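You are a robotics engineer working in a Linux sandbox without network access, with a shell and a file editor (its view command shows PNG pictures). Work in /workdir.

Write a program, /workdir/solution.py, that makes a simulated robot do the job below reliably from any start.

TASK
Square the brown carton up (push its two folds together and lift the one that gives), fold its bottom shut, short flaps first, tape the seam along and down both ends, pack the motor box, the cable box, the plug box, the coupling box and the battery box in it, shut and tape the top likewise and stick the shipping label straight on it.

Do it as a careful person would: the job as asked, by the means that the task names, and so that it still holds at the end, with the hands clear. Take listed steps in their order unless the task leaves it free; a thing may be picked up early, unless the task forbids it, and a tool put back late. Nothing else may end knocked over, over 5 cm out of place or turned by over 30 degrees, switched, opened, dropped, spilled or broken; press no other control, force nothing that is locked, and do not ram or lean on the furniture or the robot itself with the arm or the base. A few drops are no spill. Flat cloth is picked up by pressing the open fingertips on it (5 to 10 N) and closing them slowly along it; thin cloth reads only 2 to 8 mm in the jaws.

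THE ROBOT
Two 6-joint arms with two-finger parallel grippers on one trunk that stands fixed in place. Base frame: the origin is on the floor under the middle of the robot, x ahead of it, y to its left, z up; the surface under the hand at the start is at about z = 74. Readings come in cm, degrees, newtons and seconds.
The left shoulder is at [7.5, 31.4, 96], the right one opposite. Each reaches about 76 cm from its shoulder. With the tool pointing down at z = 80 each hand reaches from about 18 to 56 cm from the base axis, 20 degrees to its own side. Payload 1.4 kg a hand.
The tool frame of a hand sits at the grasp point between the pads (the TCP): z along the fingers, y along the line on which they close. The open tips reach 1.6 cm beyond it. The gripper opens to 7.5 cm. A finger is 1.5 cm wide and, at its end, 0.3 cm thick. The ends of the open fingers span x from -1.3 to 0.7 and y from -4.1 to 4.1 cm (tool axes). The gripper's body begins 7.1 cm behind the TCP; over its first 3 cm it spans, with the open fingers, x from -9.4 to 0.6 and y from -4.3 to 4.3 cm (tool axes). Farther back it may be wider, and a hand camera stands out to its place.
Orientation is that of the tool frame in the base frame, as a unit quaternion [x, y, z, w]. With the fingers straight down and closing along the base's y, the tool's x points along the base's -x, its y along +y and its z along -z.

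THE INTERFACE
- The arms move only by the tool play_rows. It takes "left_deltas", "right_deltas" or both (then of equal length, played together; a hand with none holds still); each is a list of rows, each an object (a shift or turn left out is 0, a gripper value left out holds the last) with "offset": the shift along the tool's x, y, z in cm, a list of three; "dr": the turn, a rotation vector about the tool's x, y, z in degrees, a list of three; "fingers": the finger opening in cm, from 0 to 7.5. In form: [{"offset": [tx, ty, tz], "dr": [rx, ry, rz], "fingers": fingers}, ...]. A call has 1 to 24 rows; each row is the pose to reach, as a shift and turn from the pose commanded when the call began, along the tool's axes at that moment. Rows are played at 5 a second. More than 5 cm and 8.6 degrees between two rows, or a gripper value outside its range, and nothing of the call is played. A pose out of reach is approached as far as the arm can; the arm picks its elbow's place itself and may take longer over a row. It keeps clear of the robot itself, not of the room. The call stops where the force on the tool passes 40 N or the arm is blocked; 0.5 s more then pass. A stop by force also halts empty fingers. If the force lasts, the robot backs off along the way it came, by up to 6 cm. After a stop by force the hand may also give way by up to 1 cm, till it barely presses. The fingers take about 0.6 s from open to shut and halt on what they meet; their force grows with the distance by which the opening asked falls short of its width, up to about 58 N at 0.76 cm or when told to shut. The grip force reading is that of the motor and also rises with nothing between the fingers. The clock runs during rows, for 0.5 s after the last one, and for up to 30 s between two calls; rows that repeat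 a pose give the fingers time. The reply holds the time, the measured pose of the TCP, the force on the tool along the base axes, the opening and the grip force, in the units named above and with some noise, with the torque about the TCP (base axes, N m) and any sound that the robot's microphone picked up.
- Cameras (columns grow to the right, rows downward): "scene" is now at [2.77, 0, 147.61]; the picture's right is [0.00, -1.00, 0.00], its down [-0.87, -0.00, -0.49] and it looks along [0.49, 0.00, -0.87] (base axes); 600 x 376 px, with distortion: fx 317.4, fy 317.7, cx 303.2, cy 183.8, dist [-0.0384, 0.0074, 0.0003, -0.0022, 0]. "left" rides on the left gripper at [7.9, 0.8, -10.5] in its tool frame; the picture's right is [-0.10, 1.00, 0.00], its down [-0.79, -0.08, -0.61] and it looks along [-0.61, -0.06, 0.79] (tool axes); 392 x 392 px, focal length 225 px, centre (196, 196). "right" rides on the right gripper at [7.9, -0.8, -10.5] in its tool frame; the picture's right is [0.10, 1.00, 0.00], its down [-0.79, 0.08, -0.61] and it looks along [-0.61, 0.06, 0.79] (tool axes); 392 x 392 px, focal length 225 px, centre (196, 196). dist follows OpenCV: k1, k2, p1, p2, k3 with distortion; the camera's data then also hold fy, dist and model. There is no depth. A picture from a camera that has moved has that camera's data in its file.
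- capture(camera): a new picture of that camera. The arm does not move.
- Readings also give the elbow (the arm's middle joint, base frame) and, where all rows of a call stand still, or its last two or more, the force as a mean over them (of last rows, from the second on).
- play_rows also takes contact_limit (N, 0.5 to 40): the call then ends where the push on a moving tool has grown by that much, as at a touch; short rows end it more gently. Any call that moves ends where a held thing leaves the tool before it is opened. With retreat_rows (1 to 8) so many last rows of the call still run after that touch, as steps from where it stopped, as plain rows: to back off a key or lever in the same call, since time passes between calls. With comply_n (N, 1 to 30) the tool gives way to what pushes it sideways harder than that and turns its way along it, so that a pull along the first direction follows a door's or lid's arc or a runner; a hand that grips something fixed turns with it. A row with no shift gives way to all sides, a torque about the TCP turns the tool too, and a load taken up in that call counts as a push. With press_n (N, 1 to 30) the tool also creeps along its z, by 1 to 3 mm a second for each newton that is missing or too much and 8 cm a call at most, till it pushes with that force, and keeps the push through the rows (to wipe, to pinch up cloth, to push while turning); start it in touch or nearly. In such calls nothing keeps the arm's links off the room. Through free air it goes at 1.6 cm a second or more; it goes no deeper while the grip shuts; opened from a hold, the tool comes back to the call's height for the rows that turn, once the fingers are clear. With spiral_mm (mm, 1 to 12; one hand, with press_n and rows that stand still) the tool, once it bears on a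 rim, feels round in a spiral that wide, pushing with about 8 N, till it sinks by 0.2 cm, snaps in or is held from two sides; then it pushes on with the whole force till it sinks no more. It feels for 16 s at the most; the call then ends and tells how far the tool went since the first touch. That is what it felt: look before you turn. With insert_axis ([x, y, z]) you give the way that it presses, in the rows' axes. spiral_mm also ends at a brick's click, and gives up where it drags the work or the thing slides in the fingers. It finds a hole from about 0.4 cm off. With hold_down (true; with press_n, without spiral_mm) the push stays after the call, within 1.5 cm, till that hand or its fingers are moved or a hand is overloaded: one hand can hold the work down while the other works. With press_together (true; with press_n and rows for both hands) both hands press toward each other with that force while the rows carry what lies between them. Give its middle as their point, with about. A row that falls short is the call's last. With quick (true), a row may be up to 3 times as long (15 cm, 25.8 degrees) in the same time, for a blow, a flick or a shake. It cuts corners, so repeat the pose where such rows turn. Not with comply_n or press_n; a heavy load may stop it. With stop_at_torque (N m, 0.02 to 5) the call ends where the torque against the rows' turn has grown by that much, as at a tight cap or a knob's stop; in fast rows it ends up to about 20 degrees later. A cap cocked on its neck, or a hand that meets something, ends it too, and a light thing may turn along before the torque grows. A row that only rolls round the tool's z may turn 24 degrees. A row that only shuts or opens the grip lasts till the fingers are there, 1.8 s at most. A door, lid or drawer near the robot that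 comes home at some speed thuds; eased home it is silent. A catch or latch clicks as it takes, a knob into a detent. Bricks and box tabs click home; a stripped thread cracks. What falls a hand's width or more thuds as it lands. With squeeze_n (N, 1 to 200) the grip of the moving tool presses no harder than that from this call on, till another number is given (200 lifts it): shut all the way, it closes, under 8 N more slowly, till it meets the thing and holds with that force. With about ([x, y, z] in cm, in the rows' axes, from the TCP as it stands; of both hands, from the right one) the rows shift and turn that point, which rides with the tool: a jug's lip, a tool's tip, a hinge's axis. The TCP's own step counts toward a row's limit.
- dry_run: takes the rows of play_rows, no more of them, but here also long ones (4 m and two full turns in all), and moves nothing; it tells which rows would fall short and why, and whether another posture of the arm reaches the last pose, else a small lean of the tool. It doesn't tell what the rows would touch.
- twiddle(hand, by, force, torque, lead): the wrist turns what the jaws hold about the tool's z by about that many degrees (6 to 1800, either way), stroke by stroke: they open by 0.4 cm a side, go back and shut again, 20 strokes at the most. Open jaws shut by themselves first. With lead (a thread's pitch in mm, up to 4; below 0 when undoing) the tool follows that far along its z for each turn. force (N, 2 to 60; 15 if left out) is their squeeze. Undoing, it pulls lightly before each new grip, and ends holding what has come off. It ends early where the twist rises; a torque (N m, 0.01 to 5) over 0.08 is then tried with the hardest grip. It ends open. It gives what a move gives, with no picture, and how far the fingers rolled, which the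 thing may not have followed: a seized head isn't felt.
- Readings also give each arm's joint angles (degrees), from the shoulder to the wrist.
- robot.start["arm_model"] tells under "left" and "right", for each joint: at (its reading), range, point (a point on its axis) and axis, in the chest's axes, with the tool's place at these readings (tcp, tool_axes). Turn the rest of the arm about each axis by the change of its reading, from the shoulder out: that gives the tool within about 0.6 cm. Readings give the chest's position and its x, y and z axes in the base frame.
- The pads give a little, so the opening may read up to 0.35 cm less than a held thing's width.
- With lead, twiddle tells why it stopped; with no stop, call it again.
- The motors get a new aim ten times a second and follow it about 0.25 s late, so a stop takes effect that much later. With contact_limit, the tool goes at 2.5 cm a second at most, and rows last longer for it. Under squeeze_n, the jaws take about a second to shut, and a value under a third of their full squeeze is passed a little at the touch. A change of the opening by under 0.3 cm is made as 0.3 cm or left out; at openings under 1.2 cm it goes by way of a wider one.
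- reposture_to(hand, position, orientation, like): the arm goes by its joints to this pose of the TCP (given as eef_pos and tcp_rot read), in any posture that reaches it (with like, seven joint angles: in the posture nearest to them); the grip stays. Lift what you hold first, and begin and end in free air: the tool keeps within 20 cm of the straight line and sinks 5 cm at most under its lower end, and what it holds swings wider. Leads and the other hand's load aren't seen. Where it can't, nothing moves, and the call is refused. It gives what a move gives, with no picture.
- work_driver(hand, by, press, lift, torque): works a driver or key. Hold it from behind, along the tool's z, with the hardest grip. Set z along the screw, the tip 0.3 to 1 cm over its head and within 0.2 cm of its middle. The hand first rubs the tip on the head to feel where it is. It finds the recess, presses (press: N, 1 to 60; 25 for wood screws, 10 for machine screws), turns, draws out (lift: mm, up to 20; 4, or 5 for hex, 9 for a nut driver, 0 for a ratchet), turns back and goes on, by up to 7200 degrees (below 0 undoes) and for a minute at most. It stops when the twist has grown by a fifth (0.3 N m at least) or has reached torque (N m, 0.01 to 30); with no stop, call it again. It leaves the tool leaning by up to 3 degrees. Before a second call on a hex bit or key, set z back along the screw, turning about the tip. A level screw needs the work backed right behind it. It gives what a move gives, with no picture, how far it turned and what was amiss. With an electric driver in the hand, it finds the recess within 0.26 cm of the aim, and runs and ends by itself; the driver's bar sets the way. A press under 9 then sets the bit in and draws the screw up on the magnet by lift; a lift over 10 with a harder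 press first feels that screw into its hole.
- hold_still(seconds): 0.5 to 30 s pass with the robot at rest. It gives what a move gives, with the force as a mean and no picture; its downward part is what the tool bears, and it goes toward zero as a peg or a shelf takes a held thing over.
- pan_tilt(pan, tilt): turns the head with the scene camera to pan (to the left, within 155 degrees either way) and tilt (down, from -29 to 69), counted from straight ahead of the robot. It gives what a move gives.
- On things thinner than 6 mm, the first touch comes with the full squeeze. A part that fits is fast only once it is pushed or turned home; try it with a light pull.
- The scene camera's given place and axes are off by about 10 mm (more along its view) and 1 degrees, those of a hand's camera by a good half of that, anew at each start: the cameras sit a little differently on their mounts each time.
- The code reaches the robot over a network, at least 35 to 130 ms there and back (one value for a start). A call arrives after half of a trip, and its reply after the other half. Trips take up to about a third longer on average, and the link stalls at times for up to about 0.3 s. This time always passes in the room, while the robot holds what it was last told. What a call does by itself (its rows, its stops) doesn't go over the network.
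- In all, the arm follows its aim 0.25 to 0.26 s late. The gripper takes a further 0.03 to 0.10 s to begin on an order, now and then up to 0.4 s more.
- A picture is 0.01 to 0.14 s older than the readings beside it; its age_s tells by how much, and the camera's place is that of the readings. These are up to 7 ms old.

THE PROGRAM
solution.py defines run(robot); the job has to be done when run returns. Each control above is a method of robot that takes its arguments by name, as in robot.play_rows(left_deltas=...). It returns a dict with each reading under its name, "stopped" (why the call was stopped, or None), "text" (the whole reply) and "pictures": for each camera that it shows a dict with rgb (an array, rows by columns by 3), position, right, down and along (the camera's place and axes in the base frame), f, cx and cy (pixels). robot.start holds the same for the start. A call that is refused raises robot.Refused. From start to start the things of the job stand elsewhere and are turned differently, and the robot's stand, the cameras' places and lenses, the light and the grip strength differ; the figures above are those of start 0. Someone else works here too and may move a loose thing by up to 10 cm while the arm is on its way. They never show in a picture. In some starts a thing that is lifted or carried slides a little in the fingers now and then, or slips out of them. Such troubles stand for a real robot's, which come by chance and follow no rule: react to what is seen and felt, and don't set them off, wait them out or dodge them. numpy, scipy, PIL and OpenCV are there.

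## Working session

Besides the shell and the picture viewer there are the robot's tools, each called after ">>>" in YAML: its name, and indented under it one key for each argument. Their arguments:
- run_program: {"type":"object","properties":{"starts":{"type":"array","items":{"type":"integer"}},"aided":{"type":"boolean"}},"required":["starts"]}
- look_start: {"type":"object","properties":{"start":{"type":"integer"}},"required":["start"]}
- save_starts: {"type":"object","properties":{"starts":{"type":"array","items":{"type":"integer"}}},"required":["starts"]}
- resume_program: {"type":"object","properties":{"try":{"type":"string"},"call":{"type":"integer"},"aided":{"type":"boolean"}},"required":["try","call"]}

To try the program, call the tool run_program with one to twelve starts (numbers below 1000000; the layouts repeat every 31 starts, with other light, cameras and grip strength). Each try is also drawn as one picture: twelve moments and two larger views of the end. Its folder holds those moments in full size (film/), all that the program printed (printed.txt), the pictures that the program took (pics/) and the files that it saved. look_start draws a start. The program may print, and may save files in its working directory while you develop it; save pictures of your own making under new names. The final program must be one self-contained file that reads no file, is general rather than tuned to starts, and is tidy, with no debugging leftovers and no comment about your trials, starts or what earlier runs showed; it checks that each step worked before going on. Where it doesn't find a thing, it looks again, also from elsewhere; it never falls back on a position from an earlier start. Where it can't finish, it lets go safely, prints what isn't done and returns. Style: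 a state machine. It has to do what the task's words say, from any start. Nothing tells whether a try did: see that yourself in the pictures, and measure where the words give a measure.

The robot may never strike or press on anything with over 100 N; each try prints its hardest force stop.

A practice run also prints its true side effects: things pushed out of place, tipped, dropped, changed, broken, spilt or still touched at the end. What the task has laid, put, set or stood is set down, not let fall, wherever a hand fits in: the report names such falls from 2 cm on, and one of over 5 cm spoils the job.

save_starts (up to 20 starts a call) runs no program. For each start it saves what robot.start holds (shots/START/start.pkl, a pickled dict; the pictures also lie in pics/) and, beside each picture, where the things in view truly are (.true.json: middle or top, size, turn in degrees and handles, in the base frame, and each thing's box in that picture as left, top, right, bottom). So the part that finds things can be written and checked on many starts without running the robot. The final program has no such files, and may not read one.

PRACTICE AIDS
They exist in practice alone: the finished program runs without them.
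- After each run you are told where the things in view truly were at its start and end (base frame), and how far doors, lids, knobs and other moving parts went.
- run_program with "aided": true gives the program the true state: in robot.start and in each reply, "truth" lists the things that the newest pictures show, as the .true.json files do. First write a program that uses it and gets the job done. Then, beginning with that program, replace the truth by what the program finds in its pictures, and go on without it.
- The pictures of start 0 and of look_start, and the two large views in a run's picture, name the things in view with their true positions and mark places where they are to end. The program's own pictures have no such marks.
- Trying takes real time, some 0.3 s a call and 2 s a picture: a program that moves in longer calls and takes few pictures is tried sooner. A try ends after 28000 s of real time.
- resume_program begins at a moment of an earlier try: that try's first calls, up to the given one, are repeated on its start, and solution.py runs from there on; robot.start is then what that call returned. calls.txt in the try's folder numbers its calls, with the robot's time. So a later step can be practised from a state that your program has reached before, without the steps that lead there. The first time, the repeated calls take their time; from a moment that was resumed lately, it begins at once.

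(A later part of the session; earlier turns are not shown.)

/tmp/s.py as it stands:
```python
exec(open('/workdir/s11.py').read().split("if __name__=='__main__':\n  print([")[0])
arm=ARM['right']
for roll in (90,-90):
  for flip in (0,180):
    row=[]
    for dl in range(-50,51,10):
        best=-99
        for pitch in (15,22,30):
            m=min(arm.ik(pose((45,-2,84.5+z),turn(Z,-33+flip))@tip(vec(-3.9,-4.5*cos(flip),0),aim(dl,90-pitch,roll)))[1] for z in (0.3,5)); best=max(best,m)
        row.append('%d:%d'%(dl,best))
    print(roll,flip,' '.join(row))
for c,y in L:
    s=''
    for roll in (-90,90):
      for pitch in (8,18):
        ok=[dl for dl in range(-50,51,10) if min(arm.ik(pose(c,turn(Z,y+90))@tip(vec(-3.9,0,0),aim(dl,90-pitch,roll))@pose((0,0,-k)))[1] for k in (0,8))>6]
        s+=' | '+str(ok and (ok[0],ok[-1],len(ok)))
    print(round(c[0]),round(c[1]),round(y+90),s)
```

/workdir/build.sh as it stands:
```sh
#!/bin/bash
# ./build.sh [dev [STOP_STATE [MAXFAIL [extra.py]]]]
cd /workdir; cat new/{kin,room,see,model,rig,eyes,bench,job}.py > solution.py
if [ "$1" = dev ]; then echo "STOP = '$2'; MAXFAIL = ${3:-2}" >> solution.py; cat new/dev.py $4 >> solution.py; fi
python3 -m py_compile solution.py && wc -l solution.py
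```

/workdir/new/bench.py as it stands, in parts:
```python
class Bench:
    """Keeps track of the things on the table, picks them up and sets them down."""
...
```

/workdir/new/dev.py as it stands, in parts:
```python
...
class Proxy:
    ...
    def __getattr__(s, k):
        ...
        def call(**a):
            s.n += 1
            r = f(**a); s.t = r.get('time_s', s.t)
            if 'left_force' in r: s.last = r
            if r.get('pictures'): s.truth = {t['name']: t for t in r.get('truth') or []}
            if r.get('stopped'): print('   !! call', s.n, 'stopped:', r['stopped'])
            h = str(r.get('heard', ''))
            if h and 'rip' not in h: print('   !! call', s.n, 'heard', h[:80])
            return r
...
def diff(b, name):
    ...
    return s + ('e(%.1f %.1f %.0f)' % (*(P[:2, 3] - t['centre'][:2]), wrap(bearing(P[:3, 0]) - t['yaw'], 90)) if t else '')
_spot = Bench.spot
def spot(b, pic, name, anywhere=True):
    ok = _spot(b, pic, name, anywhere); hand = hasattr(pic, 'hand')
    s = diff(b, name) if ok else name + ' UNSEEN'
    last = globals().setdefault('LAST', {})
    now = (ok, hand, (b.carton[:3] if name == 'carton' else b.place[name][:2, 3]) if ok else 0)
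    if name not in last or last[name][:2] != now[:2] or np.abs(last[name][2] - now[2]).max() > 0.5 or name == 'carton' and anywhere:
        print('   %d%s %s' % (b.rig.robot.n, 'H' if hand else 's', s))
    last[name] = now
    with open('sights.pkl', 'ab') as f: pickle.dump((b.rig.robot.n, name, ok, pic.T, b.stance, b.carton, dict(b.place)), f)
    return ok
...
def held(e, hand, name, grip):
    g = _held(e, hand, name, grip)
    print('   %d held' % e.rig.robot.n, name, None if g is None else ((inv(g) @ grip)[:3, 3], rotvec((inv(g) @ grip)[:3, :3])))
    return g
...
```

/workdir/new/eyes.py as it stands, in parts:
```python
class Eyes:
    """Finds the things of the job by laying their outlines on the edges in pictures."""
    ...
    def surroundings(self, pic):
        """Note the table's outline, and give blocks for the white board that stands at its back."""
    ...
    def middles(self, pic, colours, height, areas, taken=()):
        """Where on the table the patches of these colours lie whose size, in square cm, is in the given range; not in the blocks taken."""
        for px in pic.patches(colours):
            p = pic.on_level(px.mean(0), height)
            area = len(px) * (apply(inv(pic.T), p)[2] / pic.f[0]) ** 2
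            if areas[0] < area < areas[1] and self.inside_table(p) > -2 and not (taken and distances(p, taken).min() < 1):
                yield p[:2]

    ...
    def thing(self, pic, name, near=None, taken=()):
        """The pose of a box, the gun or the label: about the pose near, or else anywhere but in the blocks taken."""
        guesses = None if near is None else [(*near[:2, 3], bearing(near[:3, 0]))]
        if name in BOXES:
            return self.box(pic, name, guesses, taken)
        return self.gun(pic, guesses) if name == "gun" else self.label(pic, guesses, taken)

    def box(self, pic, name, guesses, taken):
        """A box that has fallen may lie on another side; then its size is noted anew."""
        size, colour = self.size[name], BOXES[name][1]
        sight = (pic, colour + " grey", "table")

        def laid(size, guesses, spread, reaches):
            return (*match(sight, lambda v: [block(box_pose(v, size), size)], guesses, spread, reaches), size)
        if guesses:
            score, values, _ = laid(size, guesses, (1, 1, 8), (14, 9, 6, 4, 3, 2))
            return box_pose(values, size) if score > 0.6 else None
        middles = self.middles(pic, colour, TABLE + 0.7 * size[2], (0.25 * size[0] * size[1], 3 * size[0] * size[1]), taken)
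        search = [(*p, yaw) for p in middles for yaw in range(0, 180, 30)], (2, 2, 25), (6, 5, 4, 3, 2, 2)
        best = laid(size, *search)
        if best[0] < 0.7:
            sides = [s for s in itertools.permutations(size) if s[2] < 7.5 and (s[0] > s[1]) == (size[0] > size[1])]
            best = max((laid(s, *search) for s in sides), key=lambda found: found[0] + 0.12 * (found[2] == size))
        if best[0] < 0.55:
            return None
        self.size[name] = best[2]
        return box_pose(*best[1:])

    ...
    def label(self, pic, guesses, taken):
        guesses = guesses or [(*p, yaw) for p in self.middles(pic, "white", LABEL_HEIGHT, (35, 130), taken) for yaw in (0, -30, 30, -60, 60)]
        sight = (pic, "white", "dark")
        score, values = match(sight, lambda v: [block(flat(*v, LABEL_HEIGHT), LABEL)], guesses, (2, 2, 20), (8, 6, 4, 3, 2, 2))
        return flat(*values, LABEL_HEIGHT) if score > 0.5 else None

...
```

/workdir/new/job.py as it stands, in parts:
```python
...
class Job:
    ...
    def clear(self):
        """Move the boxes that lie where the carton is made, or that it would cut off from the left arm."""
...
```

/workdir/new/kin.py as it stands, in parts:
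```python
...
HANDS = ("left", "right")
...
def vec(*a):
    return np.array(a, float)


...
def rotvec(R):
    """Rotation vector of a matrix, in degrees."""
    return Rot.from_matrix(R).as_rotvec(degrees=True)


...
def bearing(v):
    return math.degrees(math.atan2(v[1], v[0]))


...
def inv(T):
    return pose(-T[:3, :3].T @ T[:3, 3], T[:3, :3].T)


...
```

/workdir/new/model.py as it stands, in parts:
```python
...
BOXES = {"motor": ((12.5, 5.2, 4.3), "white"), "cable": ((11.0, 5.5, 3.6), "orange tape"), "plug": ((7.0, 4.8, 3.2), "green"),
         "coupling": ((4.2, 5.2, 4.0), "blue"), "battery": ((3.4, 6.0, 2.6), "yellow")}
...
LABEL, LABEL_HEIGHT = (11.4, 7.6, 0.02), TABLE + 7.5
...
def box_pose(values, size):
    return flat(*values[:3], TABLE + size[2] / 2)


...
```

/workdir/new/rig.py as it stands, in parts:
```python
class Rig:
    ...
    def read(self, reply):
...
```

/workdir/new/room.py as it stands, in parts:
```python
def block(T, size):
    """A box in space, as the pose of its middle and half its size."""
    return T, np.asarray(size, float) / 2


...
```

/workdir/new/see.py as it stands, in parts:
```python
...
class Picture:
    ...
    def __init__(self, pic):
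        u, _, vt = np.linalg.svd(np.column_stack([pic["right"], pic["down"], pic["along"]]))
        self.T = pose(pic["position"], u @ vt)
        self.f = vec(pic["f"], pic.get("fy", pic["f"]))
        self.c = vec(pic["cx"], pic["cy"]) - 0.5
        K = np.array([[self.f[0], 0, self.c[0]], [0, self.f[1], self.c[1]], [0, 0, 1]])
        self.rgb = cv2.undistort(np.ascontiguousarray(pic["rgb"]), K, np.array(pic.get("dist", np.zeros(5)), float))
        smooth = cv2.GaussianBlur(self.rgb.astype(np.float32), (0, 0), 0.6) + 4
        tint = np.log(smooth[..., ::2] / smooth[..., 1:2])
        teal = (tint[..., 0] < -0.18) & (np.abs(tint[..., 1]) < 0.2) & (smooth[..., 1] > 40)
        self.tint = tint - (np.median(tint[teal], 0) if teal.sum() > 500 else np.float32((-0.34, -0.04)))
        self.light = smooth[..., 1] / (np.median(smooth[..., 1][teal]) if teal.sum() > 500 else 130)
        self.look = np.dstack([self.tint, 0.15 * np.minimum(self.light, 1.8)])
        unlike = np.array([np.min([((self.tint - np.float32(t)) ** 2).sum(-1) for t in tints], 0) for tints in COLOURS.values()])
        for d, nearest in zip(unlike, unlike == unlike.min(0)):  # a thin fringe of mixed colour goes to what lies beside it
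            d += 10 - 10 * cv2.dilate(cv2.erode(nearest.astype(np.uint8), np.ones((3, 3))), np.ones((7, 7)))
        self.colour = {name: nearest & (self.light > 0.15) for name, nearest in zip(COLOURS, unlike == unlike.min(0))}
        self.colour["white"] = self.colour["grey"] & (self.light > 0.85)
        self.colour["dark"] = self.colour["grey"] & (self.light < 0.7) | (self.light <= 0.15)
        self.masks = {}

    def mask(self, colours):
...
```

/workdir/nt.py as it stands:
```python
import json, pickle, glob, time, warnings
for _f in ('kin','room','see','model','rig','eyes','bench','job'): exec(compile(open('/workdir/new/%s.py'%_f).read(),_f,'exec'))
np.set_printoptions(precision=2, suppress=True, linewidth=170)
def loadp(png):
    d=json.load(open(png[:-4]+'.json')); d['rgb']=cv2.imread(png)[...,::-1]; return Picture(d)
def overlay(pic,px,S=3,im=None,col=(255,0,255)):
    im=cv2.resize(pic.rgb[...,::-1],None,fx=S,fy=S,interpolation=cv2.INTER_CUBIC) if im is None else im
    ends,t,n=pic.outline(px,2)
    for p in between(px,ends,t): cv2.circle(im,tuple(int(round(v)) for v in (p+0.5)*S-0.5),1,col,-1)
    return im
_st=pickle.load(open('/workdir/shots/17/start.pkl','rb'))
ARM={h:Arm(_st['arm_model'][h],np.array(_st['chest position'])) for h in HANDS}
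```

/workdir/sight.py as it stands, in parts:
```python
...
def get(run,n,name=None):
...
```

View /workdir/view/a.png

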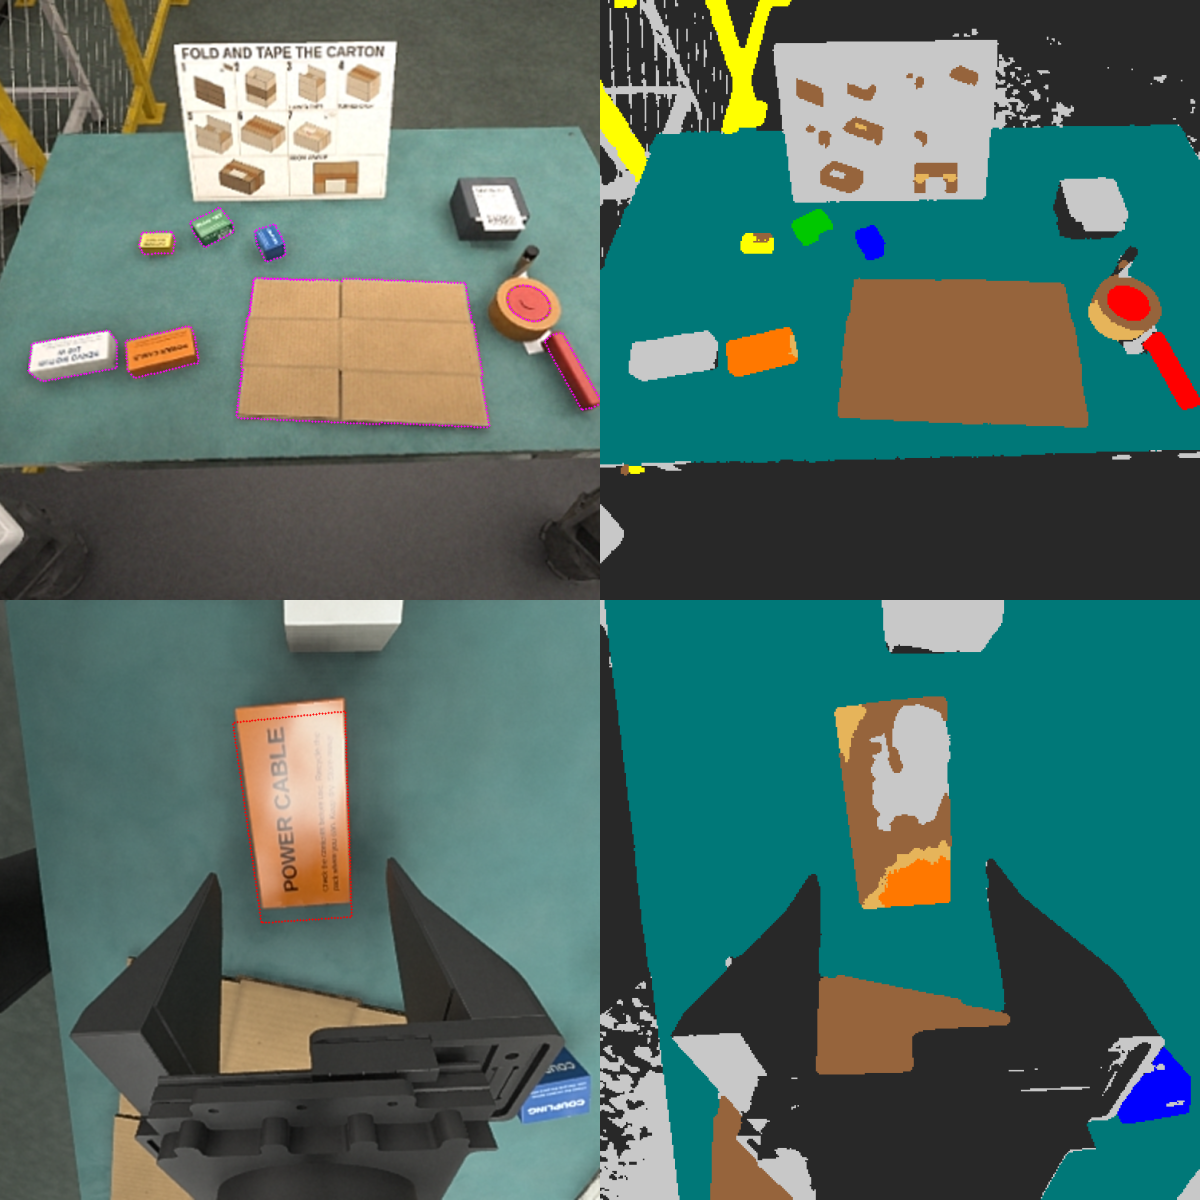

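```bash
cd /workdir; python3 - <<'E'
def sub(f,a,b):
    s=open(f).read(); assert s.count(a)==1,(f,a,s.count(a)); open(f,'w').write(s.replace(a,b))
open('ed.py','w').write('''def sub(f,a,b):
    f='/workdir/new/%s.py'%f; s=open(f).read(); assert s.count(a)==1,(f,a,s.count(a)); open(f,'w').write(s.replace(a,b))
def cut(f,a,b,new):
    f='/workdir/new/%s.py'%f; s=open(f).read(); assert s.count(a)==1,(f,a,s.count(a)); i=s.index(a); j=s.index(b,i+1) if b else len(s); open(f,'w').write(s[:i]+new+s[j:])
''')
from ed import *
sub('see','''        self.masks = {}
''','''        self.colour["paper"] = self.colour["white"] & (self.light > 0.7 * cv2.dilate(self.light, np.ones((41, 41))))
        self.colour["shade"] = ~self.colour["paper"]
        self.masks = {}
''')
sub('eyes','self.middles(pic, "white", LABEL_HEIGHT, (35, 130), taken)','self.middles(pic, "paper", LABEL_HEIGHT, (35, 130), taken)')
sub('eyes','sight = (pic, "white", "dark")','sight = (pic, "paper", "shade")')
cut('eyes','        sight = (pic, colour + " grey", "table")','        if guesses:','''        sights = (pic, colour + " grey", "table brown"), (pic, colour + " grey brown tape", "table")

        def laid(size, *search):
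            return max(((*match(sight, lambda v: [block(box_pose(v, size), size)], *search), size) for sight in sights), key=lambda found: found[0])
''')
sub('eyes','''A box that has fallen may lie on another side; then its size is noted anew.''','''Glare may make a box look grey or brown. One that has fallen may lie on another side; then its size is noted anew.''')
sub('dev',"            h = str(r.get('heard', ''))","""            if any('out of reach' in k for k in r): print('   !! call', s.n, 'short', {h: (vec(*r[h + '_joint angles']).round(), vec(*r[h + '_eef_pos'])) for h in HANDS if h + '_deltas' in a})
            h = str(r.get('heard', ''))""")
sub('dev',"    s = diff(b, name) if ok else name + ' UNSEEN'","    s = (diff(b, name) if ok else name + ' UNSEEN') + ' q%.2f' % max(SCORES or [0]); SCORES.clear()")
sub('dev',"_spot = Bench.spot","""SCORES = []; _match = match
def match(*a):
    r = _match(*a); SCORES.append(r[0]); return r
_spot = Bench.spot""")
sub('dev',"None if g is None else ((inv(g) @ grip)[:3, 3], rotvec((inv(g) @ grip)[:3, :3])))","'-' if g is None else '%s %s' % ((inv(g) @ grip)[:3, 3], rotvec((inv(g) @ grip)[:3, :3])), 'q%.2f' % max(SCORES)); SCORES.clear()")
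E
cat > s30.py <<'E'
from sight import *
import nt
e=Eyes.__new__(Eyes); e.size={n:s for n,(s,_) in BOXES.items()}
_m=nt.match
def m(*a):
    r=_m(*a); SC.append(round(r[0],2)); return r
nt.match=m
for run,n in (('065_start33',59),('065_start33',62),('065_start33',90),('065_start48',58),('065_start48',87),('065_start48',110)):
    pic,R=get(run,n)
    if n<60: e.surroundings(pic)
    for r in R:
        if r[1] in('carton','gun'): continue
        SC=[]; T=e.thing(pic,r[1],None if n<63 else r[6][r[1]]); print(run,n,r[1],None if T is None else (T[:2,3],round(bearing(T[:3,0]))),SC)
E
python3 s30.py; ./build.sh dev turn_upright
```

```text
065_start33 59 label (array([ 65.42, -37.43]), 1) [np.float64(0.92)]
065_start33 59 motor (array([38.02, 39.74]), 100) [np.float64(0.96), np.float64(0.96)]
065_start33 59 cable (array([38.64, 25.01]), 104) [np.float64(0.91), np.float64(0.91)]
065_start33 59 plug (array([66.42, 18.98]), 125) [np.float64(0.79), np.float64(0.79)]
065_start33 59 coupling (array([61.76,  6.98]), 112) [np.float64(0.82), np.float64(0.82)]
065_start33 59 battery (array([62.72, 29.72]), 177) [np.float64(0.71), np.float64(0.88)]
065_start33 62 label (array([ 64.66, -38.21]), 1) [np.float64(0.87)]
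065_start33 90 cable (array([38.56, 25.68]), 104) [np.float64(0.39), np.float64(0.84)]
065_start48 58 label (array([ 64.49, -31.96]), 0) [np.float64(0.85)]
065_start48 58 motor (array([26.28, 36.32]), 3) [np.float64(0.81), np.float64(0.81)]
065_start48 58 cable (array([61.07, 12.85]), 147) [np.float64(0.8), np.float64(0.8)]
065_start48 58 plug (array([38.53, 33.65]), 98) [np.float64(0.74), np.float64(0.74)]
065_start48 58 coupling (array([59.74, 40.24]), 2) [np.float64(0.82), np.float64(0.82)]
065_start48 58 battery (array([64.83, 28.86]), 69) [np.float64(0.74), np.float64(0.74)]
065_start48 87 cable (array([61.53, 12.51]), 146) [np.float64(0.69), np.float64(0.71)]
065_start48 110 battery (array([65.66, 28.56]), 64) [np.float64(0.8), np.float64(0.78)]
1798 solution.py
```

>>> run_program:
  starts: [48,32,33,35]
  aided: true

```text
start 48: the program ran to its end; ended at 479 s after 273 calls; force stops 0; side effects: none; picture: runs/066_start48/film.png
truly, at the start (base frame, cm): brown carton middle [39.0, 8.5, 74.2], turned -90.0 degrees; motor box middle [26.4, 36.3, 76.1], turned -177.0 degrees; brown carton inside top [34.5, 8.5, 82.8], turned -90.0 degrees; cable box middle [61.4, 12.4, 75.8], turned 146.0 degrees; plug box middle [38.8, 33.5, 75.6], turned -85.0 degrees; coupling box middle [60.5, 40.1, 76.0], turned -95.0 degrees; battery box middle [65.4, 28.4, 75.3], turned -27.0 degrees; shipping label middle [64.5, -33.0, 81.5], turned -90.0 degrees; brown carton back bottom flap middle [29.6, -8.5, 75.2], turned to 0.0 degrees (shut 90.0, open 0.0); brown carton front bottom flap middle [29.6, 8.5, 74.2], turned to 0.0 degrees (shut 90.0, open 0.0); brown carton left bottom flap middle [30.0, 12.0, 74.9], turned to 0.0 degrees (shut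 90.0, open 0.0); brown carton back wall middle [39.0, -8.5, 75.2], turned to 178.0 degrees (shut 90.0, open 0.0); brown carton left wall middle [39.0, 12.0, 74.9], turned to 2.0 degrees (shut 90.0, open 0.0); brown carton left top flap middle [48.0, 12.0, 74.9], turned to 0.0 degrees (shut 90.0, open 0.0); brown carton back top flap middle [48.4, -8.5, 75.2], turned to 0.0 degrees (shut 90.0, open 0.0); brown carton front top flap middle [48.4, 8.5, 74.2], turned to 0.0 degrees (shut 90.0, open 0.0)
truly, at the end (base frame, cm): brown carton middle [37.6, -7.6, 87.6], turned -33.0 degrees; motor box middle [26.4, 36.3, 76.1], turned -177.0 degrees; brown carton inside top [42.4, -0.4, 92.1], turned -33.0 degrees; cable box middle [47.8, 46.3, 75.8], turned -159.0 degrees; plug box middle [38.8, 33.5, 75.6], turned -85.0 degrees; coupling box middle [60.5, 40.1, 76.0], turned -95.0 degrees; battery box middle [51.1, 33.2, 75.3], turned -87.0 degrees; shipping label middle [64.5, -33.0, 81.5], turned -90.0 degrees; red tape gun middle [27.9, -45.6, 76.9], turned 34.0 degrees
truly, parts that move: brown carton back bottom flap turns from 90 (shut) to 0 (open) degrees: 0 at the start, -0.1 to 90.3 on the way, 90.3 at the end; brown carton front bottom flap turns from 90 (shut) to 0 (open) degrees: 0 at the start, -0.1 to 90.4 on the way, 90.3 at the end; brown carton left bottom flap turns from 90 (shut) to 0 (open) degrees: 0 at the start, 0 to 157.4 on the way, 92.5 at the end; brown carton back wall turns from 90 (shut) to 0 (open) degrees: 178 at the start, 45 to 178 on the way, 92.3 at the end; brown carton left wall turns from 90 (shut) to 0 (open) degrees: 2 at the start, 2 to 135 on the way, 87.8 at the end; brown carton left top flap turns from 90 (shut) to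 0 (open) degrees: 0 at the start, 0 to 0 on the way, -0 at the end; brown carton back top flap turns from 90 (shut) to 0 (open) degrees: 0 at the start, -0.5 to 2.1 on the way, 0.6 at the end; brown carton front top flap turns from 90 (shut) to 0 (open) degrees: 0 at the start, -4.7 to 2.1 on the way, 0.9 at the end
[1 t=1] survey cpu1
   58s carton [39  9  1  2]  q0.99
   58s gun(41 -35 12)e(0.6 0.3 2) q0.94
   58s labe(64 -32 1)e(-0.1 1.0 1) q0.87
   58s moto(26 36 3)e(-0.1 -0.0 0) q0.80
   58s cabl(61 13 148)e(-0.3 0.4 2) q0.81
   58s plug(39 34 98)e(-0.3 0.1 3) q0.75
   58s coup(60 40 173)e(-0.8 0.2 -2) q0.84
   58s batt(65 29 72)e(-0.5 0.5 9) q0.74
[59 t=96] stage_gun cpu8
   60s carton [39  9  1  2]  q0.99
   65H gun(41 -35 11)e(0.3 0.1 1) q0.87
   83s carton [39  9  1  2]  q0.99
   83s gun(29 -46 36)e(1.1 0.2 2) q0.95
[84 t=130] clear cpu10
   85s carton [39  9  1  2]  q0.99
   90H cabl(66 8 146)e(0.2 0.2 1) q0.69
Could not make room for the carton: the cable is no longer where it was.
[96 t=148] clear cpu12
   97s carton [39  9  1  2]  q0.99
   97s cabl(66 8 148)e(-0.2 0.5 3) q0.69
   101H batt(66 29 64)e(0.2 0.1 1) q0.72
   109 held battery [ 0.6 -0.   0.8] [ 0.3 -1.8 -0.7] q0.70
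[119 t=178] clear cpu13
   121s carton [39  9  1  2]  q0.99
   121s batt(51 33 4)e(-0.5 0.2 1) q0.69
   125H cabl(66 8 146)e(0.2 -0.0 1) q0.73
   130 held cable [0.  0.  0.2] [0.2 1.  0.7] q0.72
[138 t=212] clear cpu15
   140s carton [39  9  1  2]  q0.99
   140s cabl(47 47 -157)e(-0.6 0.2 2) q0.82
[141 t=217] square cpu16
   142s carton [39  9  1  2]  q0.99
   155s carton [39  2  1 86] e[0.1 0.3 0. ] 1 tilt0 th87  q0.78
[156 t=250] turn_over cpu17
   157s carton [39  2  1 85] e[0.1 0.4 0. ] 1 tilt0 th87  q0.79
   172s carton [ 42   0 -93  87   0   0   3   1] e[ 0.5  0.3 -0. ] 1 tilt0 th93  q0.59
[173 t=277] bottom_short cpu19
   174s carton [ 42   0 -93  87   0   0   3   1] e[ 0.5  0.3 -0. ] 1 tilt0 th93  q0.60
[186 t=303] bottom_long cpu20
   189s carton [ 42   0 -93  88   2  92   2  92]  q0.88
   200s carton [ 43   0 -49  93   1  98   2  83]  q0.81
   214s carton [ 43   0 -32  93   0  98   1  83]  q0.82
[224 t=373] tape_bottom cpu22
   226s carton [ 43   0 -32  93  52  99  52  83]  q0.83
   228H gun(28 -46 35)e(0.4 -0.4 1) q0.80
   242 held gun - q0.05
   272s carton [ 43   0 -32  93  90  90  91  90]  q0.80
   272s gun(29 -45 36)e(1.1 0.1 2) q0.98
[273 t=479] turn_upright cpu24

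start 32: the program ran to its end; ended at 72 s after 48 calls; force stops 0; side effects: none; picture: runs/066_start32/film.png
truly, at the start (base frame, cm): brown carton middle [32.0, 8.1, 74.2], turned -65.0 degrees; motor box middle [36.8, 47.3, 76.1], turned 42.0 degrees; brown carton inside top [28.0, 6.2, 82.8], turned -65.0 degrees; cable box middle [59.9, 19.9, 75.8], turned 18.0 degrees; plug box middle [49.3, 43.7, 75.6], turned 51.0 degrees; coupling box middle [38.1, 34.2, 76.0], turned -124.0 degrees; battery box middle [47.3, 25.8, 75.3], turned -122.0 degrees; shipping label middle [64.1, -33.0, 81.5], turned -90.0 degrees; brown carton front bottom flap middle [23.5, 4.1, 74.2], turned to 0.0 degrees (shut 90.0, open 0.0); brown carton left bottom flap middle [22.4, 7.5, 74.9], turned to 0.0 degrees (shut 90.0, open 0.0); brown carton back bottom flap middle [30.7, -11.3, 75.2], turned to 0.0 degrees (shut 90.0, open 0.0); brown carton left wall middle [30.5, 11.3, 74.9], turned to 2.0 degrees (shut 90.0, open 0.0); brown carton back wall middle [39.2, -7.3, 75.2], turned to 178.0 degrees (shut 90.0, open 0.0); brown carton left top flap middle [38.7, 15.1, 74.9], turned to 0.0 degrees (shut 90.0, open 0.0); brown carton front top flap middle [40.5, 12.1, 74.2], turned to 0.0 degrees (shut 90.0, open 0.0); brown carton back top flap middle [47.7, -3.3, 75.2], turned to 0.0 degrees (shut 90.0, open 0.0)
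truly, at the end (base frame, cm): brown carton middle [32.0, 8.1, 74.2], turned -65.0 degrees; motor box middle [36.8, 47.3, 76.1], turned 42.0 degrees; brown carton inside top [28.0, 6.2, 82.8], turned -65.0 degrees; cable box middle [59.9, 19.9, 75.8], turned 18.0 degrees; plug box middle [49.3, 43.7, 75.6], turned 51.0 degrees; coupling box middle [38.1, 34.2, 76.0], turned -124.0 degrees; battery box middle [47.3, 25.8, 75.3], turned -122.0 degrees; shipping label middle [64.1, -33.0, 81.5], turned -90.0 degrees; red tape gun middle [41.1, -34.1, 76.9], turned -6.0 degrees; brown carton left top flap middle [38.7, 15.1, 74.9], turned to 0.0 degrees (shut 90.0, open 0.0); brown carton left wall middle [30.5, 11.3, 74.9], turned to 2.0 degrees (shut 90.0, open 0.0); brown carton back bottom flap middle [30.7, -11.3, 75.2], turned to 0.0 degrees (shut 90.0, open 0.0)
truly, parts that move: brown carton front bottom flap turns from 90 (shut) to 0 (open) degrees: 0 at the start, 0 to 0 on the way, 0 at the end; brown carton left bottom flap turns from 90 (shut) to 0 (open) degrees: 0 at the start, 0 to 0 on the way, 0 at the end; brown carton back bottom flap turns from 90 (shut) to 0 (open) degrees: 0 at the start, 0 to 0 on the way, 0 at the end; brown carton left wall turns from 90 (shut) to 0 (open) degrees: 2 at the start, 2 to 2 on the way, 2 at the end; brown carton back wall turns from 90 (shut) to 0 (open) degrees: 178 at the start, 178 to 178 on the way, 178 at the end; brown carton left top flap turns from 90 (shut) to 0 (open) degrees: 0 at the start, 0 to 0 on the way, 0 at the end; brown carton front top flap turns from 90 (shut) to 0 (open) degrees: 0 at the start, 0 to 0 on the way, 0 at the end; brown carton back top flap turns from 90 (shut) to 0 (open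) degrees: 0 at the start, 0 to 0 on the way, 0 at the end
[1 t=1] survey cpu1
   !! call 27 short {'left': (array([-26., -30.,   0., 139.,  61.,  49., -39.]), array([22.8, 28.3, 94.6]))}
Could not find the things: a move was cut short (left hand out of reach, approached as far as the arm can: row 13 (row 13: the arm would meet the robot's body; short by 0.5 cm and 8.0 degrees)).
[34 t=52] survey cpu3
   !! call 41 short {'left': (array([-52., -14.,   0., 147.,  74.,  45.,  27.]), array([20. , 26.4, 95.4]))}
Could not find the things: a move was cut short (left hand out of reach, approached as far as the arm can: row 16 (row 16: the arm would meet the robot's body; short by 0.5 cm and 6.0 degrees)).
[48 t=72] survey cpu4

start 33: the program ran to its end; ended at 251 s after 156 calls; force stops 0; side effects: none; picture: runs/066_start33/film.png
truly, at the start (base frame, cm): brown carton middle [39.1, -0.8, 74.2], turned -94.0 degrees; motor box middle [37.0, 40.0, 76.1], turned 100.0 degrees; brown carton inside top [34.6, -0.5, 82.8], turned -94.0 degrees; cable box middle [37.5, 25.2, 75.8], turned 104.0 degrees; plug box middle [65.6, 19.0, 75.6], turned -58.0 degrees; coupling box middle [60.8, 7.0, 76.0], turned -154.0 degrees; battery box middle [61.8, 29.9, 75.3], turned 89.0 degrees; shipping label middle [64.5, -38.0, 81.5], turned -90.0 degrees; brown carton front bottom flap middle [29.7, -0.1, 74.2], turned to 0.0 degrees (shut 90.0, open 0.0); brown carton left bottom flap middle [30.4, 3.3, 74.9], turned to 0.0 degrees (shut 90.0, open 0.0); brown carton back bottom flap middle [28.6, -17.1, 75.2], turned to 0.0 degrees (shut 90.0, open 0.0); brown carton left wall middle [39.3, 2.7, 74.9], turned to 2.0 degrees (shut 90.0, open 0.0);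 brown carton back wall middle [38.0, -17.7, 75.2], turned to 178.0 degrees (shut 90.0, open 0.0); brown carton front top flap middle [48.5, -1.4, 74.2], turned to 0.0 degrees (shut 90.0, open 0.0); brown carton left top flap middle [48.3, 2.1, 74.9], turned to 0.0 degrees (shut 90.0, open 0.0); brown carton back top flap middle [47.3, -18.3, 75.2], turned to 0.0 degrees (shut 90.0, open 0.0)
truly, at the end (base frame, cm): motor box middle [37.0, 40.0, 76.1], turned 100.0 degrees; brown carton inside top [34.6, -0.5, 82.8], turned -94.0 degrees; cable box middle [30.8, 27.1, 75.8], turned 105.0 degrees; plug box middle [65.6, 19.0, 75.6], turned -57.0 degrees; coupling box middle [50.7, 43.5, 76.0], turned 105.0 degrees; battery box middle [58.0, 32.5, 75.3], turned 95.0 degrees; shipping label middle [64.5, -38.0, 81.5], turned -90.0 degrees; red tape gun middle [30.2, -53.9, 76.9], turned 34.0 degrees; brown carton back bottom flap middle [28.6, -17.1, 75.2], turned to 0.0 degrees (shut 90.0, open 0.0); brown carton back wall middle [38.0, -17.7, 75.2], turned to 178.0 degrees (shut 90.0, open 0.0)
truly, parts that move: brown carton front bottom flap turns from 90 (shut) to 0 (open) degrees: 0 at the start, 0 to 0 on the way, 0 at the end; brown carton left bottom flap turns from 90 (shut) to 0 (open) degrees: 0 at the start, 0 to 0 on the way, 0 at the end; brown carton back bottom flap turns from 90 (shut) to 0 (open) degrees: 0 at the start, 0 to 0 on the way, 0 at the end; brown carton left wall turns from 90 (shut) to 0 (open) degrees: 2 at the start, 2 to 2 on the way, 2 at the end; brown carton back wall turns from 90 (shut) to 0 (open) degrees: 178 at the start, 178 to 178 on the way, 178 at the end; brown carton front top flap turns from 90 (shut) to 0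 (open) degrees: 0 at the start, 0 to 0 on the way, 0 at the end; brown carton left top flap turns from 90 (shut) to 0 (open) degrees: 0 at the start, 0 to 0 on the way, 0 at the end; brown carton back top flap turns from 90 (shut) to 0 (open) degrees: 0 at the start, 0 to 0 on the way, 0 at the end
[1 t=1] survey cpu1
   59s carton [40 -1 -4  2] e[ 1.2 -0.  -0. ] 0 tilt0 th2  q0.99
   59s gun(42 -41 11)e(1.4 -0.0 1) q0.96
   59s labe(65 -38 1)e(0.9 0.5 1) q0.91
   59s moto(38 40 100)e(1.1 -0.3 0) q0.96
   59s cabl(39 25 104)e(1.2 -0.2 0) q0.91
   59s plug(66 19 124)e(0.8 -0.1 2) q0.81
   59s coup(62 7 115)e(1.0 -0.1 -1) q0.81
   59s batt(63 30 -2)e(1.0 -0.2 -1) q0.88
[60 t=107] stage_gun cpu8
   61s carton [40 -1 -4  2] e[ 1.2 -0.  -0. ] 0 tilt0 th2  q0.99
   66H gun(41 -41 11)e(0.7 -0.8 1) q0.84
   85s carton [40 -1 -4  2] e[ 1.2 -0.  -0. ] 0 tilt0 th2  q0.99
   85s gun(32 -54 35)e(1.7 0.1 1) q0.95
[86 t=143] clear cpu10
   87s carton [40 -1 -4  2] e[ 1.2 -0.  -0. ] 0 tilt0 th2  q0.99
   90H cable UNSEEN q0.42
Could not make room for the carton: the cable is no longer where it was.
[96 t=157] clear cpu12
   97s carton [40 -1 -4  2] e[ 1.2 -0.1 -0.3] 0 tilt1 th2  q0.99
   97s cabl(32 27 105)e(1.3 -0.2 0) q0.89
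   102H batt(63 31 -2)e(1.5 0.6 -1) q0.61
   110 held battery [-0.1  0.2  0.2] [ 0.  -7.8  0.1] q0.82
[121 t=190] clear cpu14
   123s carton [40 -1 -4  2] e[ 1.2 -0.1 -0.3] 0 tilt1 th2  q0.99
   123s batt(59 32 3)e(1.1 -0.2 -2) q0.80
   126H coup(62 8 116)e(1.6 0.7 -0) q0.65
   131 held coupling [-0.6  0.3  1.1] [ 0.3 -1.7 -0.4] q0.67
[141 t=224] clear cpu16
   143s carton [40 -1 -4  2] e[ 1.2 -0.1 -0.3] 0 tilt1 th2  q0.99
   143s coup(52 43 17)e(1.0 -0.2 2) q0.93
   148H plug(67 19 122)e(1.8 -0.1 -0) q0.75
Could not make room for the carton: the left hand cannot reach [67. 20. 77.].
[156 t=251] clear cpu17

start 35: the program ran to its end; ended at 259 s after 147 calls; force stops 0; side effects: pk gun on the floor; picture: runs/066_start35/film.png
truly, at the start (base frame, cm): motor box middle [52.5, 30.9, 76.1], turned -37.0 degrees; brown carton inside top [44.6, -3.7, 82.8], turned -104.0 degrees; cable box middle [71.6, 4.0, 75.8], turned 166.0 degrees; plug box middle [71.5, 19.3, 75.6], turned -166.0 degrees; coupling box middle [43.9, 15.3, 76.0], turned -162.0 degrees; battery box middle [60.0, 20.5, 75.3], turned -16.0 degrees; brown carton back bottom flap middle [35.5, -18.9, 75.2], turned to 0.0 degrees (shut 90.0, open 0.0); brown carton front bottom flap middle [39.8, -2.4, 74.2], turned to 0.0 degrees (shut 90.0, open 0.0); brown carton back wall middle [44.6, -21.2, 75.2], turned to 178.0 degrees (shut 90.0, open 0.0); brown carton left bottom flap middle [41.0, 0.9, 74.9], turned to 0.0 degrees (shut 90.0, open 0.0); brown carton left wall middle [49.7, -1.4, 74.9], turned to 2.0 degrees (shut 90.0, open 0.0); brown carton back top flap middle [53.7, -23.6, 75.2], turned to 0.0 degrees (shut 90.0, open 0.0); brown carton front top flap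 middle [58.0, -7.1, 74.2], turned to 0.0 degrees (shut 90.0, open 0.0); brown carton left top flap middle [58.5, -3.6, 74.9], turned to 0.0 degrees (shut 90.0, open 0.0)
truly, at the end (base frame, cm): brown carton middle [48.9, -4.8, 74.2], turned -104.0 degrees; motor box middle [52.5, 30.9, 76.1], turned -37.0 degrees; brown carton inside top [44.6, -3.7, 82.8], turned -104.0 degrees; cable box middle [71.6, 4.0, 75.8], turned 166.0 degrees; plug box middle [71.5, 19.3, 75.6], turned -166.0 degrees; coupling box middle [43.9, 15.3, 76.0], turned -162.0 degrees; battery box middle [60.0, 20.5, 75.3], turned -16.0 degrees; shipping label middle [78.3, -35.9, 81.5], turned -92.0 degrees; brown carton back bottom flap middle [35.5, -18.9, 75.2], turned to 0.0 degrees (shut 90.0, open 0.0); brown carton back wall middle [44.6, -21.2, 75.2], turned to 178.0 degrees (shut 90.0, open 0.0)
truly, parts that move: brown carton back bottom flap turns from 90 (shut) to 0 (open) degrees: 0 at the start, 0 to 0 on the way, 0 at the end; brown carton front bottom flap turns from 90 (shut) to 0 (open) degrees: 0 at the start, 0 to 0 on the way, 0 at the end; brown carton back wall turns from 90 (shut) to 0 (open) degrees: 178 at the start, 178 to 178 on the way, 178 at the end; brown carton left bottom flap turns from 90 (shut) to 0 (open) degrees: 0 at the start, 0 to 0 on the way, 0 at the end; brown carton left wall turns from 90 (shut) to 0 (open) degrees: 2 at the start, 2 to 2 on the way, 2 at the end; brown carton back top flap turns from 90 (shut) to 0 (open) degrees: 0 at the start, 0 to 0 on the way, 0 at the end; brown carton front top flap turns from 90 (shut) to 0 (open) degrees: 0 at the start, 0 to 0 on the way, 0 at the end; brown carton left top flap turns from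 90 (shut) to 0 (open) degrees: 0 at the start, 0 to 0 on the way, 0 at the end
[1 t=1] survey cpu1
   58s carton [ 50  -4 -13   2] e[ 1.5  0.9 -0. ] 1 tilt0 th2  q0.98
   58s gun UNSEEN q0.47
   58s label UNSEEN q0.00
   58s moto(106 13 62)e(53.9 -18.0 9) q0.61
   58s cabl(73 5 168)e(1.2 1.5 2) q0.65
   58s plug(72 21 12)e(0.9 1.5 -2) q0.89
   58s coup(45 16 108)e(1.0 1.0 -0) q0.88
   58s batt(61 22 80)e(0.9 1.4 6) q0.69
   61H gun(51 -43 3)e(1.4 0.7 2) q0.87
   64H label UNSEEN q0.19
   73H labe(79 -34 -1)e(0.3 1.9 1) q0.91
[74 t=128] stage_gun cpu16
   77s carton [ 50  -4 -13   2] e[ 1.5  0.9 -0. ] 1 tilt0 th2  q0.99
   77s gun(52 -44 2)e(2.3 0.4 1) q0.50
   77s label UNSEEN q0.28
   82H gun(51 -44 2)e(1.4 0.3 1) q0.91
   !! call 96 heard thud
   100s carton [ 50  -4 -13   2] e[ 1.5  0.9 -0. ] 1 tilt1 th2  q0.98
   100s gun UNSEEN q0.00
   100s motor UNSEEN q0.56
   100s labe(80 -34 -2)e(1.6 1.7 0) q0.54
   103H gun UNSEEN q0.00
   !! call 104 short {'right': (array([ 25., -23.,   0., 142.,  76., 129., -65.]), array([ 20.4, -38.4,  96.9]))}
Could not lay the tape gun ready: a move was cut short (right hand out of reach, approached as far as the arm can: row 19 (row 19: the arm would meet the robot's body; short by 0.5 cm and 7.0 degrees)).
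[112 t=191] stage_gun cpu22
   113s carton [ 50  -4 -13   2] e[ 1.5  0.9 -0.1] 1 tilt1 th2  q0.98
   113s gun UNSEEN q0.00
   113s moto(104 9 59)e(51.9 -21.5 6) q0.57
   113s label UNSEEN q0.43
   116H gun UNSEEN q0.00
Could not lay the tape gun ready: the gun is not to be seen.
[147 t=259] stage_gun cpu27
```

```bash
cd /workdir; python3 sight.py 066_start35 58 100 -c
```

```text
(no output)
```

View /workdir/view/a.png

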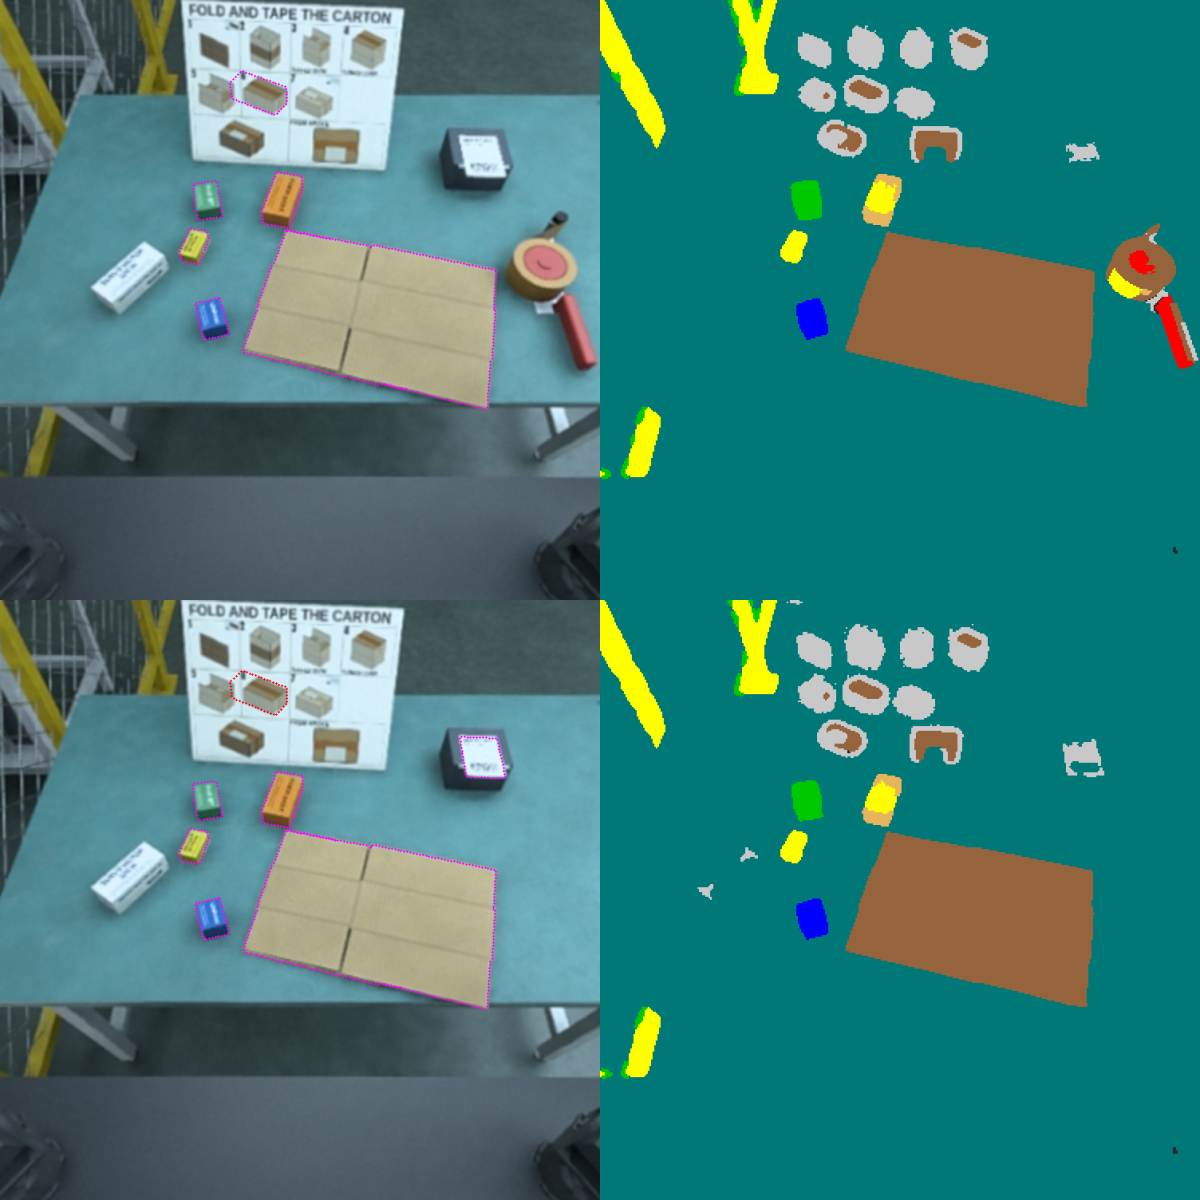

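>>> save_starts:
  starts: [31,32,33,34,35,36,37,38,39,40,41,42,43,44,45,46,47,48,49,50]

```text
shots/31: start.pkl, pics/000_scene.true.json, pics/000_right.true.json, pics/000_left.true.json
shots/32: start.pkl, pics/000_scene.true.json, pics/000_right.true.json, pics/000_left.true.json
shots/33: start.pkl, pics/000_scene.true.json, pics/000_right.true.json, pics/000_left.true.json
shots/34: start.pkl, pics/000_scene.true.json, pics/000_right.true.json, pics/000_left.true.json
shots/35: start.pkl, pics/000_scene.true.json, pics/000_right.true.json, pics/000_left.true.json
shots/36: start.pkl, pics/000_scene.true.json, pics/000_right.true.json, pics/000_left.true.json
shots/37: start.pkl, pics/000_scene.true.json, pics/000_right.true.json, pics/000_left.true.json
shots/38: start.pkl, pics/000_scene.true.json, pics/000_right.true.json, pics/000_left.true.json
shots/39: start.pkl, pics/000_scene.true.json, pics/000_right.true.json, pics/000_left.true.json
shots/40: start.pkl, pics/000_scene.true.json, pics/000_right.true.json, pics/000_left.true.json
shots/41: start.pkl, pics/000_scene.true.json, pics/000_right.true.json, pics/000_left.true.json
shots/42: start.pkl, pics/000_scene.true.json, pics/000_right.true.json, pics/000_left.true.json
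shots/43: start.pkl, pics/000_scene.true.json, pics/000_right.true.json, pics/000_left.true.json
shots/44: start.pkl, pics/000_scene.true.json, pics/000_right.true.json, pics/000_left.true.json
shots/45: start.pkl, pics/000_scene.true.json, pics/000_right.true.json, pics/000_left.true.json
shots/46: start.pkl, pics/000_scene.true.json, pics/000_right.true.json, pics/000_left.true.json
shots/47: start.pkl, pics/000_scene.true.json, pics/000_right.true.json, pics/000_left.true.json
shots/48: start.pkl, pics/000_scene.true.json, pics/000_right.true.json, pics/000_left.true.json
shots/49: start.pkl, pics/000_scene.true.json, pics/000_right.true.json, pics/000_left.true.json
shots/50: start.pkl, pics/000_scene.true.json, pics/000_right.true.json, pics/000_left.true.json
```

>>> save_starts:
  starts: [62,63,64,65,66,67,68,69,70,71,72,73,74,75,76,77,78,79,80,81]

```text
shots/62: start.pkl, pics/000_scene.true.json, pics/000_right.true.json, pics/000_left.true.json
shots/63: start.pkl, pics/000_scene.true.json, pics/000_right.true.json, pics/000_left.true.json
shots/64: start.pkl, pics/000_scene.true.json, pics/000_right.true.json, pics/000_left.true.json
shots/65: start.pkl, pics/000_scene.true.json, pics/000_right.true.json, pics/000_left.true.json
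shots/66: start.pkl, pics/000_scene.true.json, pics/000_right.true.json, pics/000_left.true.json
shots/67: start.pkl, pics/000_scene.true.json, pics/000_right.true.json, pics/000_left.true.json
shots/68: start.pkl, pics/000_scene.true.json, pics/000_right.true.json, pics/000_left.true.json
shots/69: start.pkl, pics/000_scene.true.json, pics/000_right.true.json, pics/000_left.true.json
shots/70: start.pkl, pics/000_scene.true.json, pics/000_right.true.json, pics/000_left.true.json
shots/71: start.pkl, pics/000_scene.true.json, pics/000_right.true.json, pics/000_left.true.json
shots/72: start.pkl, pics/000_scene.true.json, pics/000_right.true.json, pics/000_left.true.json
shots/73: start.pkl, pics/000_scene.true.json, pics/000_right.true.json, pics/000_left.true.json
shots/74: start.pkl, pics/000_scene.true.json, pics/000_right.true.json, pics/000_left.true.json
shots/75: start.pkl, pics/000_scene.true.json, pics/000_right.true.json, pics/000_left.true.json
shots/76: start.pkl, pics/000_scene.true.json, pics/000_right.true.json, pics/000_left.true.json
shots/77: start.pkl, pics/000_scene.true.json, pics/000_right.true.json, pics/000_left.true.json
shots/78: start.pkl, pics/000_scene.true.json, pics/000_right.true.json, pics/000_left.true.json
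shots/79: start.pkl, pics/000_scene.true.json, pics/000_right.true.json, pics/000_left.true.json
shots/80: start.pkl, pics/000_scene.true.json, pics/000_right.true.json, pics/000_left.true.json
shots/81: start.pkl, pics/000_scene.true.json, pics/000_right.true.json, pics/000_left.true.json
```

>>> save_starts:
  starts: [93,94,95,96,97,98,99,100,101,102,103,104,105,106,107,108,109,110,111,112]

```text
shots/93: start.pkl, pics/000_scene.true.json, pics/000_right.true.json, pics/000_left.true.json
shots/94: start.pkl, pics/000_scene.true.json, pics/000_right.true.json, pics/000_left.true.json
shots/95: start.pkl, pics/000_scene.true.json, pics/000_right.true.json, pics/000_left.true.json
shots/96: start.pkl, pics/000_scene.true.json, pics/000_right.true.json, pics/000_left.true.json
shots/97: start.pkl, pics/000_scene.true.json, pics/000_right.true.json, pics/000_left.true.json
shots/98: start.pkl, pics/000_scene.true.json, pics/000_right.true.json, pics/000_left.true.json
shots/99: start.pkl, pics/000_scene.true.json, pics/000_right.true.json, pics/000_left.true.json
shots/100: start.pkl, pics/000_scene.true.json, pics/000_right.true.json, pics/000_left.true.json
shots/101: start.pkl, pics/000_scene.true.json, pics/000_right.true.json, pics/000_left.true.json
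shots/102: start.pkl, pics/000_scene.true.json, pics/000_right.true.json, pics/000_left.true.json
shots/103: start.pkl, pics/000_scene.true.json, pics/000_right.true.json, pics/000_left.true.json
shots/104: start.pkl, pics/000_scene.true.json, pics/000_right.true.json, pics/000_left.true.json
shots/105: start.pkl, pics/000_scene.true.json, pics/000_right.true.json, pics/000_left.true.json
shots/106: start.pkl, pics/000_scene.true.json, pics/000_right.true.json, pics/000_left.true.json
shots/107: start.pkl, pics/000_scene.true.json, pics/000_right.true.json, pics/000_left.true.json
shots/108: start.pkl, pics/000_scene.true.json, pics/000_right.true.json, pics/000_left.true.json
shots/109: start.pkl, pics/000_scene.true.json, pics/000_right.true.json, pics/000_left.true.json
shots/110: start.pkl, pics/000_scene.true.json, pics/000_right.true.json, pics/000_left.true.json
shots/111: start.pkl, pics/000_scene.true.json, pics/000_right.true.json, pics/000_left.true.json
shots/112: start.pkl, pics/000_scene.true.json, pics/000_right.true.json, pics/000_left.true.json
```

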